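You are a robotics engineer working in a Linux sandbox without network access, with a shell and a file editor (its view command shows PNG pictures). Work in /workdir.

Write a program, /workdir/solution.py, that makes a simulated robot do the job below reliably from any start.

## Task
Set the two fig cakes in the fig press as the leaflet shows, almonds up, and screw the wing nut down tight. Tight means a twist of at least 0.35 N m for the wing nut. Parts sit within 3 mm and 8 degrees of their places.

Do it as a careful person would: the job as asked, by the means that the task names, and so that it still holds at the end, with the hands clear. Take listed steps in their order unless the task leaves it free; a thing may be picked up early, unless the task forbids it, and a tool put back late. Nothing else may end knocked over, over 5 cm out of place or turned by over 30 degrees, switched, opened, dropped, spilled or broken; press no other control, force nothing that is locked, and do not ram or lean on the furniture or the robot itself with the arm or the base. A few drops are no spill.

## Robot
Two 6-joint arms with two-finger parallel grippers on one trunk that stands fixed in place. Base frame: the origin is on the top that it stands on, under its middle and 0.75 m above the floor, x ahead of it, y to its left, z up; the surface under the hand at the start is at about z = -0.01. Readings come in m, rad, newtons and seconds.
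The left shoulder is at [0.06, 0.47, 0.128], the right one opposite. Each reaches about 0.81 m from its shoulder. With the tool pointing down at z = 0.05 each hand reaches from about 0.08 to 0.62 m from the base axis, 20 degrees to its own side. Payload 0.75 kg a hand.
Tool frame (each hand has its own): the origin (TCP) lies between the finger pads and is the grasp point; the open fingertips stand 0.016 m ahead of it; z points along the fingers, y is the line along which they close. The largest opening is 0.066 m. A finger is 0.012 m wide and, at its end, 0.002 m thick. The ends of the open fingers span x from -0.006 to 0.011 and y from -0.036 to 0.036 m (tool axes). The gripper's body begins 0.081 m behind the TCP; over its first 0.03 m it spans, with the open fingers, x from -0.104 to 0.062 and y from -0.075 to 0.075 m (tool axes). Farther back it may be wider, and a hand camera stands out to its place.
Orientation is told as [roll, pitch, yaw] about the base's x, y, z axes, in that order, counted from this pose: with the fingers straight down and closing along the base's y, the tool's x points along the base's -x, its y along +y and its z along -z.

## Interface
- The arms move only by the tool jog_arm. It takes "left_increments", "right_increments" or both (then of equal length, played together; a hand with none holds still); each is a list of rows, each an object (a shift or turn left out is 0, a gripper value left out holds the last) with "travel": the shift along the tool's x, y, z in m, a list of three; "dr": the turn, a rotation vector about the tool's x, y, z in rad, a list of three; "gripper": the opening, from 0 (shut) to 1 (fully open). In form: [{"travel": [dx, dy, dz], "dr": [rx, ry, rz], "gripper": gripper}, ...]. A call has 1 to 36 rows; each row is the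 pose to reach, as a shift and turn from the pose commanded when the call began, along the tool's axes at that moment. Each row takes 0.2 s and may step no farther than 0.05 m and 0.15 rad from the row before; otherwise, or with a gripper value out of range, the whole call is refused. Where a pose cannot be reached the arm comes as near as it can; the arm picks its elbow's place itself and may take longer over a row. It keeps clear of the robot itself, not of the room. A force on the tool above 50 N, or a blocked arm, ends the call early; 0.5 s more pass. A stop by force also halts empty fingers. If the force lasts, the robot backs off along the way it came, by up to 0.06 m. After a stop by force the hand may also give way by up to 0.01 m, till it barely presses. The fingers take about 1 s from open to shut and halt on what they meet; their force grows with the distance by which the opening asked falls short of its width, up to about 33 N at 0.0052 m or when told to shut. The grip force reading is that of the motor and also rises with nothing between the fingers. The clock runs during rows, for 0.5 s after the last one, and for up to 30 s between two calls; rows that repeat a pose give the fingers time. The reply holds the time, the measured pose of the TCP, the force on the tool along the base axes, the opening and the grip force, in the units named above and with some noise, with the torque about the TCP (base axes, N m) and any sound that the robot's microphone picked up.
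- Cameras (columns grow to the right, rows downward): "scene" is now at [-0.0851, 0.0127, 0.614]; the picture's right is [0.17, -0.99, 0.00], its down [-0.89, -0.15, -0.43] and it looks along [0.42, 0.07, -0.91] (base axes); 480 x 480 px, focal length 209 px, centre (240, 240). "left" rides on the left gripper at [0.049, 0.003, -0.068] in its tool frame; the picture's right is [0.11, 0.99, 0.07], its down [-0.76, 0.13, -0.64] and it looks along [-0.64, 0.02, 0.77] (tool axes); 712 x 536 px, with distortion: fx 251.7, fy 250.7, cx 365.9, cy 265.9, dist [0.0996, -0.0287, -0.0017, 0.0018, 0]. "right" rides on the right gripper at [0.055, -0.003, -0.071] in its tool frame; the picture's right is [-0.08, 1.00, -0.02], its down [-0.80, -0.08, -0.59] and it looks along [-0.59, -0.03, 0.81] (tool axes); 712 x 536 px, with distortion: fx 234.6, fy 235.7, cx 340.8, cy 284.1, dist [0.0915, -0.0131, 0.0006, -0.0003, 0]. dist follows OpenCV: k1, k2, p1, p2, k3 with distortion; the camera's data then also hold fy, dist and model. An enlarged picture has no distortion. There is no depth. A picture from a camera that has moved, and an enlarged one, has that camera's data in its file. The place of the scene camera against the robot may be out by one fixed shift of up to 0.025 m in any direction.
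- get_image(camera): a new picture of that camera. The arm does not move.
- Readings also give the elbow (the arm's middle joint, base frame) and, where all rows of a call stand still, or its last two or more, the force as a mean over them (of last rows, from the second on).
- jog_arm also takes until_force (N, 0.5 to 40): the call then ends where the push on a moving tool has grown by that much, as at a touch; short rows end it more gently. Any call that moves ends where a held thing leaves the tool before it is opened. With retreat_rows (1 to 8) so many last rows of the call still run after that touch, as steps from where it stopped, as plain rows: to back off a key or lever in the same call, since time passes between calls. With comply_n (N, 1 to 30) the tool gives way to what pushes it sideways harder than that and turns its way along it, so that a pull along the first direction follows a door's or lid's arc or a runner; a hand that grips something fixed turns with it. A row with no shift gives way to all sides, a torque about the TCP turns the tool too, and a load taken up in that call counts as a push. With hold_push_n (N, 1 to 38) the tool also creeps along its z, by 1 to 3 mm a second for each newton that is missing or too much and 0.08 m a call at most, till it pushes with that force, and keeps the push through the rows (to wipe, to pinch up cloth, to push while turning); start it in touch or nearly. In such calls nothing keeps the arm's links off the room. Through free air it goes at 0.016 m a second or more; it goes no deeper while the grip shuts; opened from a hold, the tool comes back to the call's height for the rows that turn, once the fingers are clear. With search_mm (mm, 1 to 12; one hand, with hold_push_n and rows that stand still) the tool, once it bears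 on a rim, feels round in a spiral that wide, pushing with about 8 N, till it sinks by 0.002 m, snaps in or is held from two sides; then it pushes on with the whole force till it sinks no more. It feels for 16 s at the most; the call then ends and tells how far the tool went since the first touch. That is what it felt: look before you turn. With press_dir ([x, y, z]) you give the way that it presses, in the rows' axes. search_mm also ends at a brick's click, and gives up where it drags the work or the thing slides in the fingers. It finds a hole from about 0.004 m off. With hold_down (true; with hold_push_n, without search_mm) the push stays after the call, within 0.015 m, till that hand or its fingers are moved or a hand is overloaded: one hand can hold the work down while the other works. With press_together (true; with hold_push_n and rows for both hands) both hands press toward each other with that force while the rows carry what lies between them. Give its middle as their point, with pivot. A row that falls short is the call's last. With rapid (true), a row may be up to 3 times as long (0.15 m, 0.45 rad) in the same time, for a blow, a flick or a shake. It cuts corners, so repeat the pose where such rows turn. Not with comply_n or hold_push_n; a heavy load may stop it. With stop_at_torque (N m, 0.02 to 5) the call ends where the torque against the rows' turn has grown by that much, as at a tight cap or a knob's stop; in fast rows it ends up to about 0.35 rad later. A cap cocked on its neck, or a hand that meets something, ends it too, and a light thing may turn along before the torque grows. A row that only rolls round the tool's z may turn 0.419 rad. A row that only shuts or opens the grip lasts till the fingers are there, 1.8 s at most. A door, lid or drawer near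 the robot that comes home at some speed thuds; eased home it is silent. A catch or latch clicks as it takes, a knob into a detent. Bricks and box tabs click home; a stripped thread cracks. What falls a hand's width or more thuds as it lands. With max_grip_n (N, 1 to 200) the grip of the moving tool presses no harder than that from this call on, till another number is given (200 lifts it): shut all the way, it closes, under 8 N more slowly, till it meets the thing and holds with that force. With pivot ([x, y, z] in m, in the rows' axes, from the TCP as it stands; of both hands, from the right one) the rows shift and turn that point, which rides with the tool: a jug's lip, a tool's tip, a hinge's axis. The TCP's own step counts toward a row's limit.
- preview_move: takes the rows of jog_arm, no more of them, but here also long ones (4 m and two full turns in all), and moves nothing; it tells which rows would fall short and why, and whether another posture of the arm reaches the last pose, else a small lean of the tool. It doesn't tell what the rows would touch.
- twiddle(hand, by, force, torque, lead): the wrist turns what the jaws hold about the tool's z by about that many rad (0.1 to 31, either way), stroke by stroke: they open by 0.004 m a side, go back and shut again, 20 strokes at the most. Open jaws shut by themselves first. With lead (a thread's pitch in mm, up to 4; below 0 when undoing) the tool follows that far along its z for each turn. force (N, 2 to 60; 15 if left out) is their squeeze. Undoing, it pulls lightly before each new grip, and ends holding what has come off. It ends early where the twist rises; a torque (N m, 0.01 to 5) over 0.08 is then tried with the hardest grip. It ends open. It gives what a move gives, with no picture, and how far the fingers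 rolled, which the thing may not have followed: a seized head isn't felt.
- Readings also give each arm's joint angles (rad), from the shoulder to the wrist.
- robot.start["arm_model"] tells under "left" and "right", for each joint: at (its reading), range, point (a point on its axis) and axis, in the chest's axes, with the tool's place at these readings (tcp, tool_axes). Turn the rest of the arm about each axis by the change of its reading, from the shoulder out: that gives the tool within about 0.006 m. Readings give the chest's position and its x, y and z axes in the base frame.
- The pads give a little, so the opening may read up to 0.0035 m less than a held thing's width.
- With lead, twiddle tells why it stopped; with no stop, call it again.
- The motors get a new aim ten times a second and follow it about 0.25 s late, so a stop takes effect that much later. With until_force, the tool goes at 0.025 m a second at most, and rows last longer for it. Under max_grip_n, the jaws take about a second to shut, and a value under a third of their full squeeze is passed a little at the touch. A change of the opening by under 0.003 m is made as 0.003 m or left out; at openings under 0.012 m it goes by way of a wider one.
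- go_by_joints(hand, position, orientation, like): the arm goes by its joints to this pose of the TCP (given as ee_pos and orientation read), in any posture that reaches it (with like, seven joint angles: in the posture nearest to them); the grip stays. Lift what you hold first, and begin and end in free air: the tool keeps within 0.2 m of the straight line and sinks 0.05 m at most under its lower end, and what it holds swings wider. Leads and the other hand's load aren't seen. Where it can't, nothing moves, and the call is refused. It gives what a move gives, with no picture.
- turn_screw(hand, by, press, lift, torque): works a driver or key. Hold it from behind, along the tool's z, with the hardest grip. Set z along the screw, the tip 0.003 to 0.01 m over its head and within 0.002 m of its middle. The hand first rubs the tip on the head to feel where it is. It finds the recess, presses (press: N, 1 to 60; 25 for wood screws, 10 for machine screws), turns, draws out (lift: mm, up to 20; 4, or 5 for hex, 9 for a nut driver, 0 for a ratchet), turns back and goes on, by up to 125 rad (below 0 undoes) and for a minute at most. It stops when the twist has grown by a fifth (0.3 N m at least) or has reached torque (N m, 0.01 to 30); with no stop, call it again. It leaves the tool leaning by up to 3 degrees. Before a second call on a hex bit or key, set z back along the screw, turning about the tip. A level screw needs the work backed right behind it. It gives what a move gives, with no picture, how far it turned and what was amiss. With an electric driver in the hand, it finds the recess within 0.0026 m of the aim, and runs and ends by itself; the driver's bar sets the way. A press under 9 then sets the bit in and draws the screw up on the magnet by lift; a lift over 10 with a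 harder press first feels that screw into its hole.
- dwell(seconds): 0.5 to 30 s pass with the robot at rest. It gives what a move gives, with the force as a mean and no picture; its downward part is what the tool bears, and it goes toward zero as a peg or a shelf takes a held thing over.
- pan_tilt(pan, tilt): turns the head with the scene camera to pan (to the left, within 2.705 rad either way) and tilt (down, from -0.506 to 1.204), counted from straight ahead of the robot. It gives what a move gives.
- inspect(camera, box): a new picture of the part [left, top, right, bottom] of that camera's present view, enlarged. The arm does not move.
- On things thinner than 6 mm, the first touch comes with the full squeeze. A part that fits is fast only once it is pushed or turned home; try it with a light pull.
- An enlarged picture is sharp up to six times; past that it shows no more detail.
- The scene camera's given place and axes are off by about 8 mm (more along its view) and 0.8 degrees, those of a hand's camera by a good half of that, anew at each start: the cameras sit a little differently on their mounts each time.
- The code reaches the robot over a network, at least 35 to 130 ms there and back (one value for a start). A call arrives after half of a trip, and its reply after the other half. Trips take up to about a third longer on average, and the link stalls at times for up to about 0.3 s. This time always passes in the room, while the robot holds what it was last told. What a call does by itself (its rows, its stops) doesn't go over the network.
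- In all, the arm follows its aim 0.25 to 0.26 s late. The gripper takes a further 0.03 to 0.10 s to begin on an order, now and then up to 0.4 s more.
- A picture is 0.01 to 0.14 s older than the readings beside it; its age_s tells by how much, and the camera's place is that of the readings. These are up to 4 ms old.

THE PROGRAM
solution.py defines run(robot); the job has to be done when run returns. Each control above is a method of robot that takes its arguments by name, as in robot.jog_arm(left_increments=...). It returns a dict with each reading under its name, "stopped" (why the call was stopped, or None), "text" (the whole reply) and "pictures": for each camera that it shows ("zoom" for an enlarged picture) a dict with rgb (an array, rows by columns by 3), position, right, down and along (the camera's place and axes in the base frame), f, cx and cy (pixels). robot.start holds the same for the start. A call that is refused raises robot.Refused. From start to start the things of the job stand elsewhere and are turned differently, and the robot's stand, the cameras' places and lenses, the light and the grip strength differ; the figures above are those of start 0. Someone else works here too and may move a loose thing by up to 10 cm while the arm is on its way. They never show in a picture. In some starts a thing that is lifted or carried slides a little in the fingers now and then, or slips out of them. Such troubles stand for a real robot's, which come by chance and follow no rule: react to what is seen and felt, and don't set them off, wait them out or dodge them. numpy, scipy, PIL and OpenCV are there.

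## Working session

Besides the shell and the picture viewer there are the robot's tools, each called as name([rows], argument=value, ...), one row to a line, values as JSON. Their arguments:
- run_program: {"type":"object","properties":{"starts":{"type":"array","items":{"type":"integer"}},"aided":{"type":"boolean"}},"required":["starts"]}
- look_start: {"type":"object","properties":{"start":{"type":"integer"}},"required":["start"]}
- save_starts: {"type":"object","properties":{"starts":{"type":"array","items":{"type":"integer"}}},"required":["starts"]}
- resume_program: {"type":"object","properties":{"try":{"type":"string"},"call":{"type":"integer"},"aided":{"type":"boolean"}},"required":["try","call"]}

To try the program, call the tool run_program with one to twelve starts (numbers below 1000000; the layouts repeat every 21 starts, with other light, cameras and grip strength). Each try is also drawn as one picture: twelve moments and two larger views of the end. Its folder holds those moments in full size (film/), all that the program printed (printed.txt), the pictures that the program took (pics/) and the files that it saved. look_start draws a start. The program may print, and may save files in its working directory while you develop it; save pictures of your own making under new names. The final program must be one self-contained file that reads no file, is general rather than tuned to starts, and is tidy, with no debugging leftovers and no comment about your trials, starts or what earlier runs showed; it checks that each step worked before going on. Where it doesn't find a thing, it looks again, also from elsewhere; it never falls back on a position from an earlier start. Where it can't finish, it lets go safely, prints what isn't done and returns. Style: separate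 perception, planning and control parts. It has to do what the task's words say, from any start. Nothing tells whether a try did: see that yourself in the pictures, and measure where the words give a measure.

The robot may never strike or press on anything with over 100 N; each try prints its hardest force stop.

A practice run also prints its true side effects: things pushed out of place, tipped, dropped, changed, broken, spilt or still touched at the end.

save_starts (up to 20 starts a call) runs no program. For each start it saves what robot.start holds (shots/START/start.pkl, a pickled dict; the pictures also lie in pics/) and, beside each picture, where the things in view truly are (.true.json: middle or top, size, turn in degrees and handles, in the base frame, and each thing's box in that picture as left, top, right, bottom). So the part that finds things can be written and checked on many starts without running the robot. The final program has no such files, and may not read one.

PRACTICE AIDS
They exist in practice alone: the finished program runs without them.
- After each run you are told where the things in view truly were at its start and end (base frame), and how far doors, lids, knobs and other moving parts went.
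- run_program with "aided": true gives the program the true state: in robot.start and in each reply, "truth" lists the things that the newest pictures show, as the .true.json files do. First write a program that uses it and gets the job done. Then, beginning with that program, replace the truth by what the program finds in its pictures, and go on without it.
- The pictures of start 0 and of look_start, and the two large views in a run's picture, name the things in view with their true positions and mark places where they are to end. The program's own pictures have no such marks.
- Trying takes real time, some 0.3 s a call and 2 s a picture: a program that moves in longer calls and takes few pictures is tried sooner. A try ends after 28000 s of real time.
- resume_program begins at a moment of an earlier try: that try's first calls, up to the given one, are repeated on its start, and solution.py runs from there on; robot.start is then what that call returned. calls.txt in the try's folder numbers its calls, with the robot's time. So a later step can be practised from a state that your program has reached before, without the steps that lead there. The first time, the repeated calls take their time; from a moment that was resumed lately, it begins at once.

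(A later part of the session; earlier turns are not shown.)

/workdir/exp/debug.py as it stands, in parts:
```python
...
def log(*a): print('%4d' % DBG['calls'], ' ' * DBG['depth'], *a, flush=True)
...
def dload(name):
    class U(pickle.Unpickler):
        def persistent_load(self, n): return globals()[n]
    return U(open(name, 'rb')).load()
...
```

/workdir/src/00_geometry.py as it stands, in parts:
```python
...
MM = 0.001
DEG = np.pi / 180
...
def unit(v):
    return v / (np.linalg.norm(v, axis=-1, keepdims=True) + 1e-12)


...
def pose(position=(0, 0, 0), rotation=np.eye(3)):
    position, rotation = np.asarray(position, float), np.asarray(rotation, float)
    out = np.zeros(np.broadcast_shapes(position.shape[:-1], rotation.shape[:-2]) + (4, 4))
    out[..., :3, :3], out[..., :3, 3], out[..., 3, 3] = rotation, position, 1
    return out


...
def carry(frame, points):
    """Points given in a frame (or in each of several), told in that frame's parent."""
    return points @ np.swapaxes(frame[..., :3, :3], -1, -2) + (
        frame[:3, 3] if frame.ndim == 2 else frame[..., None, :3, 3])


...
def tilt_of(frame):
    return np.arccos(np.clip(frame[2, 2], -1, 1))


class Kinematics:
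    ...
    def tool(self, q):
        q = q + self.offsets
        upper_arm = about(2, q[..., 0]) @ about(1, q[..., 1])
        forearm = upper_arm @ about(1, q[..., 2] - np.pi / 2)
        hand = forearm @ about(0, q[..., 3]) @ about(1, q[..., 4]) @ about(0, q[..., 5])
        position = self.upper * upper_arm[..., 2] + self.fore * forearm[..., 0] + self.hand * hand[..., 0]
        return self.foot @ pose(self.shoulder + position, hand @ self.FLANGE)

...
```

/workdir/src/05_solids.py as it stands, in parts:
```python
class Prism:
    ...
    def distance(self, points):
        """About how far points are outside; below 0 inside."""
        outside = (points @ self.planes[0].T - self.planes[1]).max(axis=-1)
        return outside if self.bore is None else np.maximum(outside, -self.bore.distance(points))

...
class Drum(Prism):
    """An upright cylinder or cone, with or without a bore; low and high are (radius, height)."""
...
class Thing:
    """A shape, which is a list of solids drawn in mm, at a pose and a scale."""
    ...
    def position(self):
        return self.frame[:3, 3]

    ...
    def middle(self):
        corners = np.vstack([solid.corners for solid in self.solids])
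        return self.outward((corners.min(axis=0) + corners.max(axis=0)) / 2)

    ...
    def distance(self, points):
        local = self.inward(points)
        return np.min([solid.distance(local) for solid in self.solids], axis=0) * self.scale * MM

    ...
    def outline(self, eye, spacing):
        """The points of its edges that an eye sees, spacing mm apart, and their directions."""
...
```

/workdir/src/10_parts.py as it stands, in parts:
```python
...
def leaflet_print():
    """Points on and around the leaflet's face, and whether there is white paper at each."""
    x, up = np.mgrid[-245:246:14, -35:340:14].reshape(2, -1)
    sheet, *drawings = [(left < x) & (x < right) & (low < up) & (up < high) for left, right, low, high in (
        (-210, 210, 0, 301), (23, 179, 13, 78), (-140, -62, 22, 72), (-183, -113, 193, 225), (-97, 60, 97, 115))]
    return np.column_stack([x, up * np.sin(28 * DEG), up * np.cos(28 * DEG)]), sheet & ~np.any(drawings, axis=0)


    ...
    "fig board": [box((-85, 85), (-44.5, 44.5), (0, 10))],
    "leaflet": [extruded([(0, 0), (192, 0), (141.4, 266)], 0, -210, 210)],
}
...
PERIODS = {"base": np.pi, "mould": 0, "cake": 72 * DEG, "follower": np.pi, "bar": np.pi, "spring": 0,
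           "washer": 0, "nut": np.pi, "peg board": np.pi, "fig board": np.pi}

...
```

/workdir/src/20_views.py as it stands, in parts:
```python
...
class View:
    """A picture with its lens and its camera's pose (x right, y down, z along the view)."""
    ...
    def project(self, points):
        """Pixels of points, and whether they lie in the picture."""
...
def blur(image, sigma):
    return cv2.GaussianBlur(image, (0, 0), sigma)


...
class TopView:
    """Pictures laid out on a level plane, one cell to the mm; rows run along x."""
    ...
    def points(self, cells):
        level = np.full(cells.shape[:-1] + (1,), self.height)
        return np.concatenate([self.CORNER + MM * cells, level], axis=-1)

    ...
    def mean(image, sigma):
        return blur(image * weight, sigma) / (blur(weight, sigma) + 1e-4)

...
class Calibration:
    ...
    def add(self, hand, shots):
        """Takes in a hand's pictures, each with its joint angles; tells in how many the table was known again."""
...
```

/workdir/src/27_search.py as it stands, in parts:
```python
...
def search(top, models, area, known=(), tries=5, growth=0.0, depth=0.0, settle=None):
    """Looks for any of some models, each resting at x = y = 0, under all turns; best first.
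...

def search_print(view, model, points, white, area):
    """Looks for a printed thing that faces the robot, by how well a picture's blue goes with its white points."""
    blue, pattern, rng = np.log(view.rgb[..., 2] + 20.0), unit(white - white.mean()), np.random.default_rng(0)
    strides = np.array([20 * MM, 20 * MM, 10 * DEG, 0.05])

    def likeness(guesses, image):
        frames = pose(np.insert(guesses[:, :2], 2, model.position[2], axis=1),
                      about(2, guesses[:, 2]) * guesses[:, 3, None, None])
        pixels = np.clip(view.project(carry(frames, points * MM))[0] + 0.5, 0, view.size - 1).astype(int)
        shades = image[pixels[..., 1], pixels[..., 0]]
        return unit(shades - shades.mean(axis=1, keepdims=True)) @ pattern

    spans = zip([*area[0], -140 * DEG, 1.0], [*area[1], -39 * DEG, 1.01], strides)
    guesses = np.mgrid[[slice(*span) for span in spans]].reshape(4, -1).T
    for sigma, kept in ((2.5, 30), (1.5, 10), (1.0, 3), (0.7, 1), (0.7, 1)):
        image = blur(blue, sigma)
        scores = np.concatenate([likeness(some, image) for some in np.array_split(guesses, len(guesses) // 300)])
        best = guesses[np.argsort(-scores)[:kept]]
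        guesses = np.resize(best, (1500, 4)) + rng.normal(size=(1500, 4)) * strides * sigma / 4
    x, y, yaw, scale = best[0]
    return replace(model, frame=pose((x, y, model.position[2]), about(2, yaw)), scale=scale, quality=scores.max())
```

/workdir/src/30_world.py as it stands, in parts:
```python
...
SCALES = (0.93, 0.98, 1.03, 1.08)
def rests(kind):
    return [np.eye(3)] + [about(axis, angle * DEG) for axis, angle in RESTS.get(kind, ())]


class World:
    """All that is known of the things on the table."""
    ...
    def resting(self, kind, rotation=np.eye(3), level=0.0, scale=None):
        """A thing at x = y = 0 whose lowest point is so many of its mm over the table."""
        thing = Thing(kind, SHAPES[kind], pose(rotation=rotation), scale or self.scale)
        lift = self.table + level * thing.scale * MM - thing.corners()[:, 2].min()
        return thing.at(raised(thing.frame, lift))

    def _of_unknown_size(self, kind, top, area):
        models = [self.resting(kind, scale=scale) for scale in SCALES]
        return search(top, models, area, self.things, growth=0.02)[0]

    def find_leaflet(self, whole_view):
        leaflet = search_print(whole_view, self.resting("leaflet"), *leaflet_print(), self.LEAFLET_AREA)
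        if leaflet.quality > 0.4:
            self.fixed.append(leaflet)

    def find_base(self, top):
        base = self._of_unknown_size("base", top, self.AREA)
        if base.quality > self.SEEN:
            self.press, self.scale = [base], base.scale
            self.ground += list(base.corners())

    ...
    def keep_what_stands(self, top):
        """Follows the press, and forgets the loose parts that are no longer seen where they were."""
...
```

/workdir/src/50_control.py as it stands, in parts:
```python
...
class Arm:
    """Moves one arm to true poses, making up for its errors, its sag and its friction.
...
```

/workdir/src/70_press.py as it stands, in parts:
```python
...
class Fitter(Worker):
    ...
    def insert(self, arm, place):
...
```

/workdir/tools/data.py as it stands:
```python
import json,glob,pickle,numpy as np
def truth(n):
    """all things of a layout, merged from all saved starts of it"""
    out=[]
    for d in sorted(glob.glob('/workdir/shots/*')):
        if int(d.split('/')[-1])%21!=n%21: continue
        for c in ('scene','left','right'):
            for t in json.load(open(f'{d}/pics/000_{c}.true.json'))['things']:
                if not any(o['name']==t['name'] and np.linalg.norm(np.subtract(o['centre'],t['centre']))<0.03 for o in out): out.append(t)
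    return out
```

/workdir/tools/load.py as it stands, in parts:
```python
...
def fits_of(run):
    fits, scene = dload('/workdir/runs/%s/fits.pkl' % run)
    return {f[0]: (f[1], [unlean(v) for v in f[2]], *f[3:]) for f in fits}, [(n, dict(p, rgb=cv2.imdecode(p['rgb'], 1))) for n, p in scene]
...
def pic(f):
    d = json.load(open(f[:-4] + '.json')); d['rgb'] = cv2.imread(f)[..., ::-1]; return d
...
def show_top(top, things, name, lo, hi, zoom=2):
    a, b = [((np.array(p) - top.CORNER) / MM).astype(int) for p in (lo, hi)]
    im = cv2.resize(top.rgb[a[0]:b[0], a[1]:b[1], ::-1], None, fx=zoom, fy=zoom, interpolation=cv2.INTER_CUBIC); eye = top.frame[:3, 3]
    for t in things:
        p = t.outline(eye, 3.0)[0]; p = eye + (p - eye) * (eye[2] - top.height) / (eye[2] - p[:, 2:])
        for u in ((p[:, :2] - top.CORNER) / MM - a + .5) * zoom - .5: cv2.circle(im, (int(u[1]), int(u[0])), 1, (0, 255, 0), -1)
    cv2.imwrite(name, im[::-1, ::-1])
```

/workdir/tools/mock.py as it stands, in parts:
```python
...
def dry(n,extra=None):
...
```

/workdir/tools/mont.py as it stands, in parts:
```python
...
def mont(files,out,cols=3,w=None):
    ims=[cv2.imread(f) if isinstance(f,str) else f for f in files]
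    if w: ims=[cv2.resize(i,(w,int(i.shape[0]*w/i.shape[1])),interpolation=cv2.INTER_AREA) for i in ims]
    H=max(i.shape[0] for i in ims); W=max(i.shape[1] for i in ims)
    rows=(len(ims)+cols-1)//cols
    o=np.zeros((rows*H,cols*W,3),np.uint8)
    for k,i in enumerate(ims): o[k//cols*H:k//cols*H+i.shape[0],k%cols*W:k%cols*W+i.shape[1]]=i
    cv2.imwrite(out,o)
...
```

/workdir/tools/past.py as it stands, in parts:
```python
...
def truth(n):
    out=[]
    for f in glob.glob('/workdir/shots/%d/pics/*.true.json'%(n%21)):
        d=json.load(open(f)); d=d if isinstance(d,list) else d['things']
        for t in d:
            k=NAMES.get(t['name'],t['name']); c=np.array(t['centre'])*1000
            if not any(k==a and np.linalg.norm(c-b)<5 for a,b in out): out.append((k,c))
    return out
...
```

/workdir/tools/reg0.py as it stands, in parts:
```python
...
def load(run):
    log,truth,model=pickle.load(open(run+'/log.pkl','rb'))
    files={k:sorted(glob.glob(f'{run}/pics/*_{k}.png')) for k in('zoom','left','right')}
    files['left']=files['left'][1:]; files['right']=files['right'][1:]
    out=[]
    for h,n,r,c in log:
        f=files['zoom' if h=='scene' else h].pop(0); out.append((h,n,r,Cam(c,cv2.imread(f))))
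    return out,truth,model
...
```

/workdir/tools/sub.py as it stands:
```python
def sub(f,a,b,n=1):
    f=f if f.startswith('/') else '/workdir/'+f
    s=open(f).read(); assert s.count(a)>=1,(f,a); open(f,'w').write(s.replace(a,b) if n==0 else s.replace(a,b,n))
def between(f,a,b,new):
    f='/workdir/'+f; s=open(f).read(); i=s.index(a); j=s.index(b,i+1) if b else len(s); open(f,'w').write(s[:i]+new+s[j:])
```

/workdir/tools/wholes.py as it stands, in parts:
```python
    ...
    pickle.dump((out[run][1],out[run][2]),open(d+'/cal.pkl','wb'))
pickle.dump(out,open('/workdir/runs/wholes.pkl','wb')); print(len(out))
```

```bash
cd /workdir && cat tools/mock.py; cat > /tmp/a.py <<'E'
exec(open('/workdir/tools/load.py').read())
sys.path.insert(0,'tools'); from past import truth
out=[]
for n in sorted(map(int,os.listdir('shots'))):
    w=World(-0.006); L=search_print(View(pic('shots/%d/pics/000_scene.png'%n)), w.resting("leaflet"), *leaflet_print(), w.LEAFLET_AREA)
    c=[c for k,c in truth(n) if k=='leaflet'][0]
    out.append('%d q%.2f e%.0f'%(n,L.quality,np.linalg.norm((L.middle()/MM-c)[:2])))
print(', '.join(out))
for n in range(20):
    for f in glob.glob('shots/%d/pics/*.true.json'%n):
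        c=[t for t in json.load(open(f))['things'] if 'crock' in t['name']]
        if c: print(n,c[0]['centre'],c[0]['size']); break
E
OMP_NUM_THREADS=1 python3 /tmp/a.py
```

```text
"""dry run of planning and control: ideal robot, no pictures"""
import sys; sys.path[:0]=['/workdir/tools']
exec(open('/workdir/tools/load.py').read())
import data
N={'press base':'base','steel mould':'mould','fig cake':'cake','wooden follower':'follower','press bar':'bar','press spring':'spring','brass washer':'washer','wing nut':'nut'}
def world_of(n):
    TT=data.truth(n); b=[t for t in TT if t['name']=='press base'][0]; w=World(b['foot_top_z'][0]); w.scale=b['size'][0]/.25
    for t in TT:
        k=N.get(t['name'],t['name']); F=pose(t['centre'][:2]+[t['foot_top_z'][0]],about(2,t['yaw']*DEG))
        if k not in SHAPES: continue
        th=Thing(k,SHAPES[k],F,w.scale)
        if k=='leaflet': th.scale=t['size'][0]/.42; th.frame=F@pose((0,-t['size'][1]/2,0))
        else: w.ground+=list(th.corners())
        if k=='fig board': th.scale=t['size'][0]/.17
        (w.press if k=='base' else w.loose if k in HOLDS else w.fixed).append(th)
    return w
class Mock:
    class Refused(Exception): pass
    def __init__(s,n):
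        s.start=pickle.load(open(f'/workdir/shots/{n}/start.pkl','rb')); s.state={k:v for k,v in s.start.items() if k!='pictures'}; s.state['stopped']=None; s.state['text']=''; s.calls=s.pics=0; s.turned=0
        s.cmd={h:pose(s.start[h+'_ee_pos'],Rotation.from_euler('xyz',s.start[h+'_orientation']).as_matrix()@TOOL_DOWN) for h in HANDS}
    def reply(s):
        s.calls+=1
        for h in HANDS:
            a=s.job.arms[h]; T=a.told.tool(a.wanted)
            s.state[h+'_ee_pos']=T[:3,3]; s.state[h+'_orientation']=Rotation.from_matrix(T[:3,:3]@TOOL_DOWN).as_euler('xyz')
        return dict(s.state)
    def jog_arm(s,**k):
        for h in HANDS:
            rows=k.get(h+'_increments'); prev=np.eye(4)
            if not rows: continue
            assert len(rows)<=36
            for r in rows:
                T=pose(r.get('travel',(0,0,0)),turn(r.get('dr',(0,0,0)))); d=inverse(prev)@T; prev=T; v=turn_vector(d[:3,:3])
                if np.linalg.norm(d[:3,3])>0.05 or np.linalg.norm(v)>0.15: raise s.Refused('step %s %s'%(d[:3,3]/MM,v/DEG))
                if 'gripper' in r:
                    w=r['gripper']*OPENING
                    s.state[h+'_grip_width']=w if w>0 else s.meets
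        if k.get('stop_at_torque',0)>0.12:
            s.turned+=1
            if s.turned>11:
                for h in HANDS: s.state[h+'_wrist_torque']=[0,0,1.1]
                return dict(s.reply(),stopped='torque')
        return s.reply()
    def go_by_joints(s,**k): return s.reply()
    def dwell(s,**k): return s.reply()
    def get_image(s,camera): s.pics+=1; return dict(s.reply(),pictures=s.start['pictures'])
def dry(n,extra=None):
    r=Mock(n); job=r.job=Job(r); G=globals(); out=[]; t0=time.process_time()
    G['fit']=lambda thing,*a,**k: replace(thing,quality=0.7)
    def prepare():
        for a in job.arms.values(): job.park(a)
        job.world=world_of(n); c=job.cameras.calibration=Calibration({h:a.told for h,a in job.arms.items()},[job.cameras.picture('scene')])
        for h in HANDS: c.told_mounts[h]=c.mounts[h]=inverse(r.cmd[h])@job.cameras.picture(h).told
    job.prepare=prepare
    def close_up(arm,*a): r.pics+=1; arm.rest(); return job.cameras.on_hand(arm.hand)
    job.cameras.close_up=close_up; job.recover=job.withdraw; G['with_almonds']=lambda c,v: c
    take=job.take
    def take1(arm,thing,grasp): r.meets=grasp.width; out.append('%s:%s%.0f'%(thing.kind[:3],arm.hand[0],np.degrees(np.arccos(-grasp.frame[2,2])))); take(arm,thing,grasp)
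    job.take=take1
    if extra: extra(job)
    try: job.work()
    except SystemError: pass
    print(n,*out,'calls',r.calls,'pics',r.pics,'cpu %.0f'%(time.process_time()-t0),flush=True)
if __name__=='__main__':
    for n in map(int,sys.argv[1:]):
        try: dry(n)
        except Exception: print(n,traceback.format_exc(-3))
0 q0.44 e101, 1 q0.46 e123, 2 q0.48 e29, 3 q0.47 e33, 4 q0.53 e3, 5 q0.47 e122, 6 q0.48 e144, 7 q0.46 e123, 8 q0.43 e779, 9 q0.45 e127, 10 q0.47 e174, 11 q0.46 e140, 12 q0.44 e431, 13 q0.60 e36, 14 q0.40 e270, 15 q0.45 e99, 16 q0.40 e83, 17 q0.53 e6, 18 q0.59 e146, 19 q0.42 e146, 21 q0.39 e274, 22 q0.52 e25, 23 q0.42 e202, 24 q0.39 e200, 25 q0.56 e53, 26 q0.39 e107, 27 q0.40 e121, 28 q0.40 e145, 29 q0.48 e203, 30 q0.58 e736, 42 q0.45 e89, 43 q0.54 e27, 44 q0.42 e356, 45 q0.40 e459, 46 q0.49 e120, 1050 q0.48 e168, 1051 q0.58 e19, 1052 q0.45 e128, 1053 q0.42 e311, 1054 q0.46 e131
1 [0.539, -0.238, 0.067] [0.168, 0.168, 0.151]
3 [0.401, -0.458, 0.072] [0.169, 0.169, 0.151]
4 [0.429, -0.37, 0.066] [0.18, 0.18, 0.142]
5 [0.415, -0.457, 0.06] [0.182, 0.182, 0.135]
7 [0.585, -0.284, 0.068] [0.177, 0.177, 0.142]
10 [0.477, -0.489, 0.07] [0.176, 0.176, 0.154]
12 [0.457, -0.501, 0.06] [0.173, 0.173, 0.135]
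13 [0.517, -0.367, 0.062] [0.18, 0.18, 0.14]
15 [0.644, -0.339, 0.072] [0.179, 0.179, 0.146]
17 [0.589, -0.271, 0.069] [0.166, 0.166, 0.151]
19 [0.627, -0.278, 0.061] [0.158, 0.158, 0.141]
```

```bash
cd /workdir && cat > /tmp/a.py <<'E'
exec(open('/workdir/tools/load.py').read())
sys.path.insert(0,'tools'); from past import truth
import inspect
src=open('src/27_search.py').read(); src=src[src.index('def search_print'):]
W=pickle.load(open('runs/wholes.pkl','rb'))
def local(b): return b/(blur(b,25)+10)
feats={'lin':'view.rgb[..., 2]*1.0','white':'np.maximum(view.rgb @ (-0.25,-0.25,1.0),0)','local':'local(view.rgb[..., 2]*1.0)', 'w3':'view.rgb[...,2]**3.0/(view.rgb.max(axis=-1)+10.0)**2'}
for name in sys.argv[1:]:
    exec(src.replace('np.log(view.rgb[..., 2] + 20.0)',feats[name]))
    for tag,items in (('hard',[(n,View(pic('shots/%d/pics/000_scene.png'%n)),-0.006) for n in sorted(map(int,os.listdir('shots')))]),('real',[(int(r.split('start')[1]),View(p,cam),table) for r,(p,cam,table,F,s) in W.items()])):
        R=[]
        for n,v,t in items:
            w=World(t); L=search_print(v, w.resting("leaflet"), *leaflet_print(), w.LEAFLET_AREA)
            c=[c for k,c in truth(n) if k=='leaflet'][0]; R.append((L.quality,np.linalg.norm((L.middle()/MM-c)[:2])))
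        R=np.array(R); ok=R[:,1]<50
        print(name,tag,'ok',ok.sum(),'of',len(R),'q ok',np.sort(R[ok,0]*100)[:4],'q bad',np.sort(R[~ok,0]*100)[-4:],'maxerr',R[ok,1].max().round(),flush=True)
E
(OMP_NUM_THREADS=1 python3 /tmp/a.py lin white & OMP_NUM_THREADS=1 python3 /tmp/a.py local w3; wait)
```

```text
lin hard ok 20 of 40 q ok [42.5 47.  48.5 51.1] q bad [46.8 50.3 60.2 61.6] maxerr 47.0
local hard ok 19 of 40 q ok [39.7 40.  40.4 46.2] q bad [43.4 44.6 54.  55.5] maxerr 48.0
lin real ok 28 of 28 q ok [70.2 70.6 70.8 72.2] q bad [] maxerr 16.0
local real ok 28 of 28 q ok [58.1 58.8 60.9 63.3] q bad [] maxerr 16.0
w3 hard ok 34 of 40 q ok [49.5 52.8 53.6 54.1] q bad [44.3 48.  61.7 64.1] maxerr 45.0
white hard ok 34 of 40 q ok [52.8 55.4 55.7 56.3] q bad [44.4 48.  62.9 65.9] maxerr 45.0
w3 real ok 28 of 28 q ok [78.5 78.6 80.6 80.9] q bad [] maxerr 16.0
white real ok 28 of 28 q ok [78.8 78.9 80.5 81.6] q bad [] maxerr 17.0
```

```bash
cd /workdir && python3 - <<'E'
exec(open('tools/sub.py').read())
sub('src/27_search.py','''by how well a picture's blue goes with its white points."""
    blue, pattern, rng = np.log(view.rgb[..., 2] + 20.0), unit(white - white.mean()), np.random.default_rng(0)
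''','''by how white a picture is at its white points."""
    whiteness = np.maximum(view.rgb @ (-0.25, -0.25, 1.0), 0)
    pattern, rng = unit(white - white.mean()), np.random.default_rng(0)
''')
sub('src/27_search.py','blur(blue, sigma)','blur(whiteness, sigma)')
sub('src/30_world.py','leaflet.quality > 0.4','leaflet.quality > 0.5')
E
cat > /tmp/a.py <<'E'
src=open('/workdir/tools/mock.py').read().replace("if __name__=='__main__':","if False:"); exec(src)
p0=Arm.play
for n in map(int,sys.argv[1:]):
    c=[t for t in data.truth(n) if 'crock' in t['name']]
    if not c: continue
    c=c[0]; crock=Thing('c',[Drum((c['size'][0]*500,0),(c['size'][0]*500,c['size'][2]*1000))],pose(c['centre'][:2]+[c['foot_top_z'][0]])); D=[]
    def play(a,path,*x,**k):
        P=a.points()[::3]
        for q in path[::2]: D.append(crock.distance(carry(a.kin.tool(np.array(q)),P)).min())
        return p0(a,path,*x,**k)
    Arm.play=play; dry(n); print('   crock clearance %.0f'%(min(D)/MM),flush=True)
E
(OMP_NUM_THREADS=1 python3 /tmp/a.py 1 3 4 5 7 10 > /tmp/o1 & OMP_NUM_THREADS=1 python3 /tmp/a.py 12 13 15 17 19 >/tmp/o2; wait); cat /tmp/o1 /tmp/o2
```

```text
1 mou:r10 mou:l20 cak:r20 cak:l30 fol:l30 fol:l30 bar:r0 bar:l0 spr:l0 was:l0 nut:l0 calls 763 pics 114 cpu 30
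   crock clearance 10
3 mou:l10 mou:l10 cak:r10 cak:l20 fol:r10 fol:r0 fol:l10 bar:r20 spr:l0 was:l0 nut:l0 calls 761 pics 114 cpu 27
   crock clearance 39
4 mou:r10 mou:l10 cak:r10 cak:r0 cak:l10 fol:r10 fol:l10 bar:r20 spr:l0 was:l0 nut:l0 calls 755 pics 114 cpu 29
   crock clearance -4
5 mou:l0 mou:l10 cak:l10 cak:l10 fol:r10 fol:l20 bar:r10 spr:r10 was:r10 nut:r30 nut:l0 calls 760 pics 114 cpu 25
   crock clearance 51
7 mou:l10 mou:l10 cak:r10 cak:l20 fol:r10 fol:l20 bar:r20 spr:l0 was:l0 nut:l0 calls 718 pics 109 cpu 22
   crock clearance 36
10 mou:l0 mou:l10 cak:l10 cak:l10 fol:r10 fol:l10 bar:r10 spr:r10 was:r10 nut:r10 nut:l0 calls 765 pics 114 cpu 26
   crock clearance 75
12 mou:l10 mou:l10 cak:l10 cak:l10 fol:r10 fol:r0 fol:l0 bar:r20 spr:r20 was:r20 nut:r0 nut:l0 calls 804 pics 119 cpu 30
   crock clearance 74
13 mou:r10 mou:l10 cak:l10 cak:l10 fol:r10 fol:l30 bar:r0 bar:l0 spr:l10 was:l20 nut:r0 nut:l0 calls 810 pics 119 cpu 35
   crock clearance 63
15 mou:r10 mou:l10 cak:l10 cak:l10 fol:r10 fol:l10 bar:r20 spr:r20 was:r20 nut:r0 nut:l0 calls 763 pics 114 cpu 24
   crock clearance 117
17 mou:l10 mou:l10 cak:l0 cak:l10 fol:r10 fol:l10 bar:l20 spr:r20 was:r10 nut:r0 nut:l0 calls 756 pics 114 cpu 25
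   crock clearance 49
19 mou:r10 mou:r0 mou:l10 cak:l10 cak:l10 fol:l10 fol:r10 fol:l10 bar:r20 spr:r20 was:r20 nut:r0 nut:l0 calls 840 pics 124 cpu 34
   crock clearance 33
```

```bash
cd /workdir && cat > /tmp/a.py <<'E'
exec(open('/workdir/tools/load.py').read())
sys.path.insert(0,'tools'); import data; from mont import mont
W=pickle.load(open('runs/wholes.pkl','rb')); ims=[]; seen=set()
for run,(p,cam,table,F,s) in W.items():
    n=int(run.split('start')[1])%21
    if n in seen: continue
    seen.add(n); c=[t for t in data.truth(n) if 'crock' in t['name']]; v=View(p,cam)
    if not c: continue
    c=c[0]; R,H=c['size'][0]*500,c['size'][2]*1000
    t=Thing('c',[Drum((.72*R,0),(R,.5*H)),Drum((R,.5*H),(.88*R,H),foot_shows=False)],pose([c['centre'][0]+.004,c['centre'][1],table]))
    m=v.project(t.middle())[0]; k=4; o=np.round(m-45).astype(int)
    im=cv2.warpAffine(v.rgb[...,::-1],np.array([[k,0,-k*o[0]],[0,k,-k*o[1]]],float),(90*k,90*k),flags=cv2.INTER_CUBIC)
    for u in (v.project(t.outline(v.eye,8)[0])[0]-o)*k: cv2.circle(im,(int(u[0]),int(u[1])),1,(0,255,0),-1)
    ims.append(im)
mont(ims,'/tmp/m.png',4)
E
OMP_NUM_THREADS=1 python3 /tmp/a.py
```

```text
(no output)
```

View /tmp/m.png

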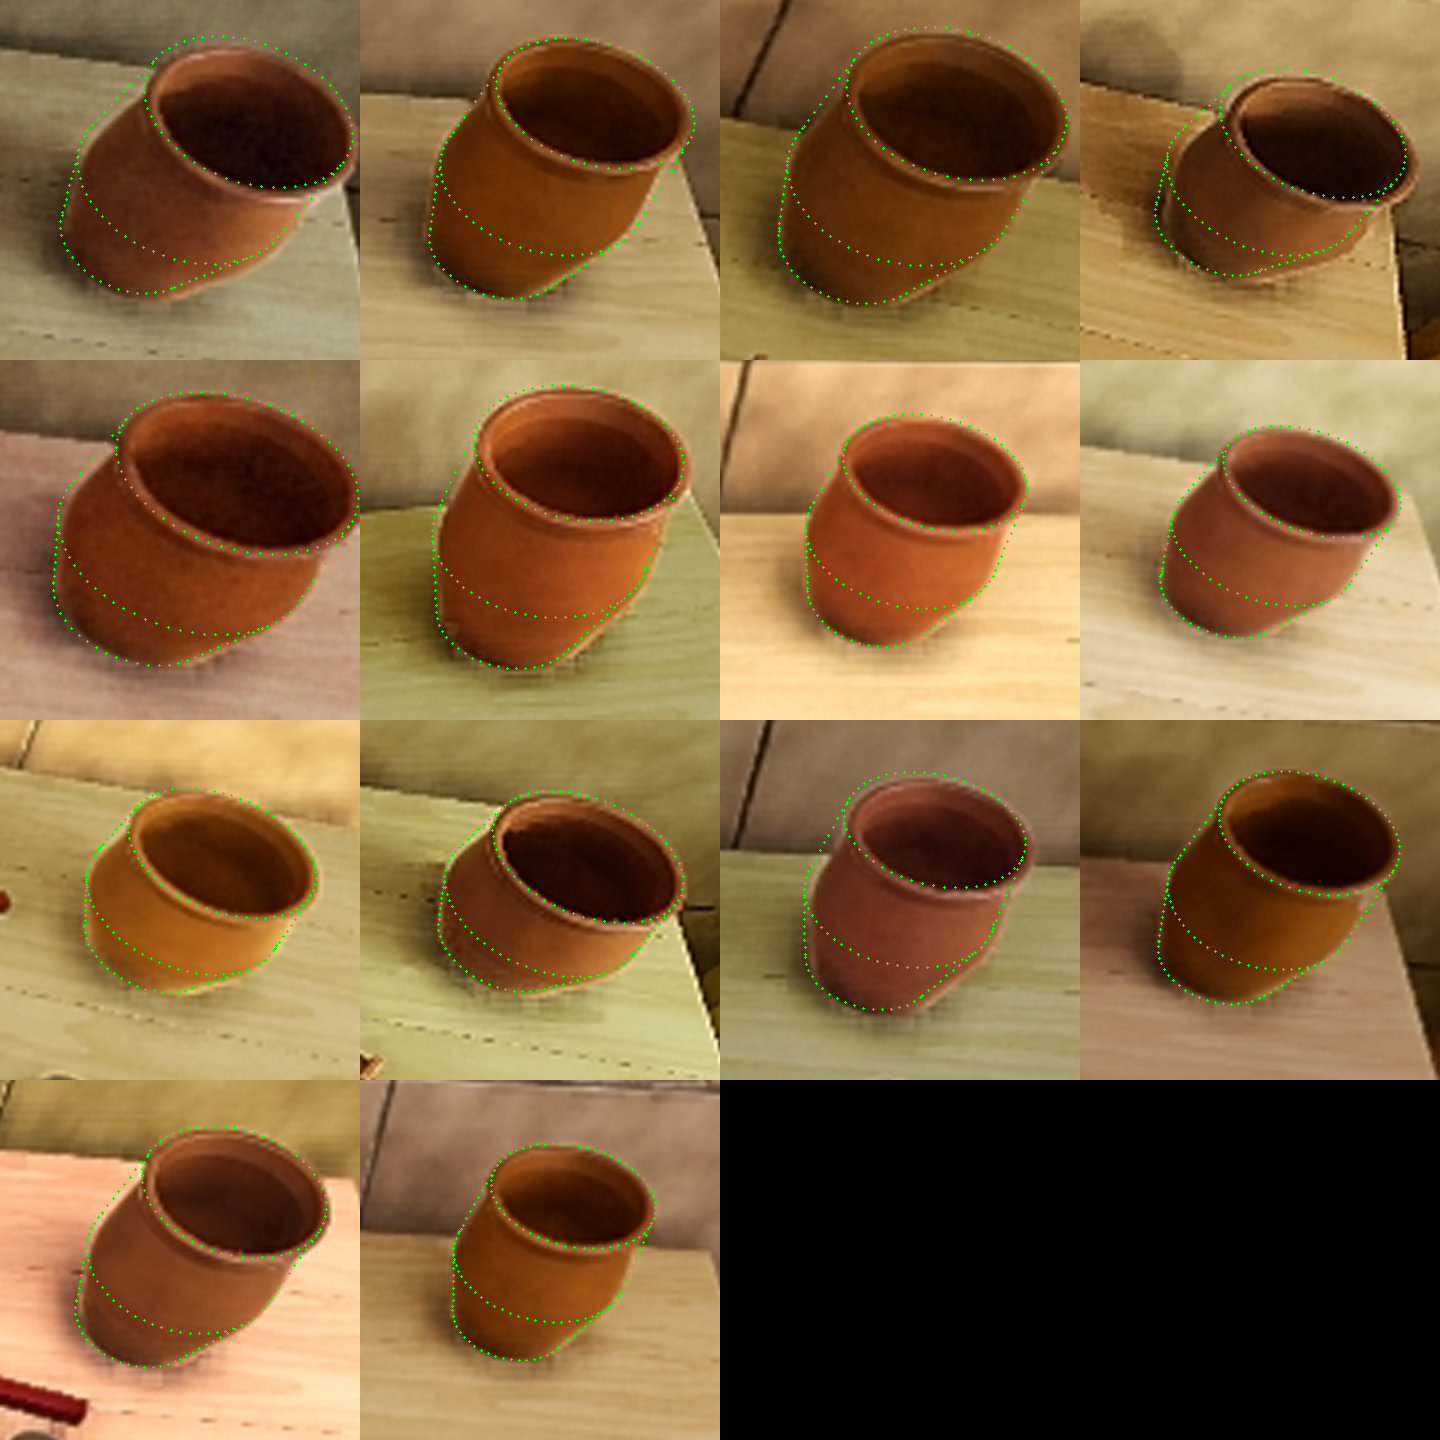

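```bash
cd /workdir && python3 - <<'E'
exec(open('tools/sub.py').read())
sub('src/10_parts.py','''    "leaflet": [extruded''','''    "crock": [Drum((62, 0), (86, 73)), Drum((86, 73), (74, 145), bore=64, foot_shows=False)],
    "leaflet": [extruded''')
sub('src/10_parts.py','"fig board": np.pi}','"fig board": np.pi, "crock": 0}')
between('src/30_world.py','    def find_leaflet','    def find_base','''    def find_bystanders(self, whole_view):
        """Finds the leaflet and the crock, which only have to be kept clear of."""
        leaflet = search_print(whole_view, self.resting("leaflet"), *leaflet_print(), self.BACK_AREA)
        crock = self._of_unknown_size("crock", TopView([whole_view], 0.3), self.BACK_AREA)
        self.fixed += [thing for thing, least in ((leaflet, 0.5), (crock, 0.33)) if thing.quality > least]

''')
sub('src/30_world.py','LEAFLET_AREA','BACK_AREA')
sub('src/80_job.py','find_leaflet','find_bystanders')
E
cat > /tmp/a.py <<'E'
exec(open('/workdir/tools/load.py').read())
sys.path.insert(0,'tools'); import data
W=pickle.load(open('runs/wholes.pkl','rb'))
for run,(p,cam,table,F,s) in W.items():
    n=int(run.split('start')[1])%21; c=[t for t in data.truth(n) if 'crock' in t['name']]; v=View(p,cam); w=World(table); t=time.time()
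    R=search(TopView([v],0.3),[w.resting('crock',scale=s) for s in SCALES],w.BACK_AREA,w.things,growth=0.02)
    print(run,[round(r.quality,2) for r in R[:3]],'%.2f'%R[0].scale,R[0].position/MM,c and (R[0].position[:2]-c[0]['centre'][:2])/MM,'%.1f'%(time.time()-t))
E
OMP_NUM_THREADS=1 python3 /tmp/a.py | sed 's/np.float64//g'
```

```text
026_start11 [(0.39), (0.21), (0.17)] 0.96 [ 366.4 -547.7   -2.6] [] 0.5
026_start3 [(0.39), (0.22), (0.21)] 0.97 [ 402.1 -463.9   -2.6] [ 1.1 -5.9] 0.5
026_start6 [(0.4), (0.24), (0.2)] 0.97 [ 596.  -303.5   -6.2] [15.  -0.5] 0.5
026_start7 [(0.45), (0.22), (0.22)] 0.99 [ 585.1 -285.2   -4.6] [ 0.1 -1.2] 0.5
027_start11 [(0.39), (0.2), (0.18)] 0.96 [ 366.6 -548.6   -2.7] [] 0.5
027_start12 [(0.39), (0.27), (0.21)] 0.96 [ 447.2 -503.3   -5.5] [-9.8 -2.3] 0.5
027_start13 [(0.41), (0.22), (0.21)] 0.98 [ 514.1 -365.3   -3.1] [-2.9  1.7] 0.5
027_start14 [(0.4), (0.23), (0.21)] 0.96 [ 545.4 -409.9   -6.3] [] 0.5
027_start15 [(0.41), (0.25), (0.22)] 1.01 [ 644.  -340.    -0.4] [ 0. -1.] 0.5
027_start3 [(0.39), (0.22), (0.21)] 0.97 [ 401.1 -463.8   -2.7] [ 0.1 -5.8] 0.5
030_start14 [(0.4), (0.23), (0.2)] 0.96 [ 545.8 -409.6   -6.9] [] 0.5
030_start16 [(0.46), (0.24), (0.21)] 1.01 [ 469.2 -445.    -6.5] [] 0.5
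030_start17 [(0.43), (0.25), (0.22)] 0.98 [ 599.4 -271.7   -6.5] [10.4 -0.7] 0.5
030_start18 [(0.38), (0.18), (0.18)] 1.00 [ 644.1 -519.3   -2.5] [] 0.5
030_start21 [(0.39), (0.17), (0.17)] 0.92 [ 592.2 -338.6   -9.3] [ 9.2 -0.6] 0.5
030_start23 [(0.42), (0.22), (0.21)] 0.94 [ 619.4 -407.6  -11. ] [] 0.6
030_start25 [(0.41), (0.21), (0.21)] 0.99 [ 426.1 -367.9   -1.2] [-1.9  2.1] 0.6
030_start26 [(0.35), (0.24), (0.24)] 1.02 [ 400.9 -438.4   -6.6] [-14.1  18.6] 0.5
030_start40 [(0.36), (0.2), (0.18)] 0.93 [ 630.6 -282.2   -9.3] [ 3.6 -4.2] 0.5
031_start10 [(0.41), (0.19), (0.19)] 1.02 [ 488.2 -491.4   -6.4] [11.2 -2.4] 0.5
031_start34 [(0.42), (0.22), (0.21)] 0.98 [ 518.5 -369.    -7. ] [ 1.5 -2. ] 0.5
031_start43 [(0.41), (0.22), (0.18)] 0.98 [ 548.8 -243.5   -9.1] [ 9.8 -5.5] 0.5
031_start48 [(0.43), (0.19), (0.18)] 0.96 [ 595.7 -304.5   -6.1] [14.7 -1.5] 0.5
031_start49 [(0.46), (0.27), (0.22)] 0.99 [ 584.8 -286.4   -4.2] [-0.2 -2.4] 0.5
031_start50 [(0.43), (0.24), (0.18)] 0.97 [ 627.1 -315.6   -6.2] [7.1 2.4] 0.5
031_start55 [(0.43), (0.26), (0.22)] 0.99 [ 518.  -369.3   -7.6] [ 1.  -2.3] 0.5
031_start61 [(0.43), (0.22), (0.21)] 0.94 [ 630.9 -282.1  -10.1] [ 3.9 -4.1] 0.6
031_start9 [(0.4), (0.2), (0.18)] 1.03 [ 696.6 -312.4   -2.1] [] 0.6
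```

```bash
cd /workdir && sed -i 's/(crock, 0.33)/(crock, 0.3)/' src/30_world.py && cat >> tools/load.py <<'E'
def recover_inputs(run, call):
    """job at a recover checkpoint and the top view that it then took"""
    job, _, _ = dload('/workdir/runs/%s/ck_%d.pkl' % (run, call)); scene = [(n, p) for n, p in fits_of(run)[1] if n > call]
    k = next((i for i in range(1, len(scene)) if scene[i][0] > scene[i - 1][0] + 1), len(scene))
    return job, TopView([View(p, job.cameras.calibration.scene_camera) for _, p in scene[:k]], job.world.table)
def brief(t): return '%s %s t%.0f q%.2f' % (t.kind, np.round(t.middle() / MM).astype(int), tilt_of(t.frame) / DEG, t.quality)
E
cat > /tmp/a.py <<'E'
exec(open('/workdir/tools/load.py').read())
job,top=recover_inputs('031_start61',485); w=job.world
w.keep_what_stands(top)
for models in ([w.resting('follower',r) for r in rests('follower')],[w.resting('follower')]):
    R=search(top,models,w.AREA,w.things,8,depth=4*MM,settle=w._settled); print([brief(r) for r in R])
show_top(top,R[:1],'/tmp/m.png',(0.0,-0.1),(0.36,0.3))
E
OMP_NUM_THREADS=1 python3 /tmp/a.py
```

```text
['follower [-92  46  21] t90 q0.20', 'follower [232 184  16] t90 q0.20', 'follower [ -73 -312   19] t90 q0.13', 'follower [-71  15  16] t90 q0.00', 'follower [-67 -14  16] t90 q0.00', 'follower [-61 -46  14] t101 q0.00', 'follower [-86  -8  16] t90 q0.00', 'follower [-41 -37  14] t101 q0.00']
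['follower [138  96  15] t0 q0.54', 'follower [400 236  23] t0 q0.31', 'follower [540 220  13] t0 q0.31', 'follower [381 230  13] t0 q0.26', 'follower [254 162  37] t0 q0.16', 'follower [ -53 -319   11] t0 q0.13', 'follower [ -80 -215   12] t0 q0.12', 'follower [635 213  13] t0 q0.08']
```

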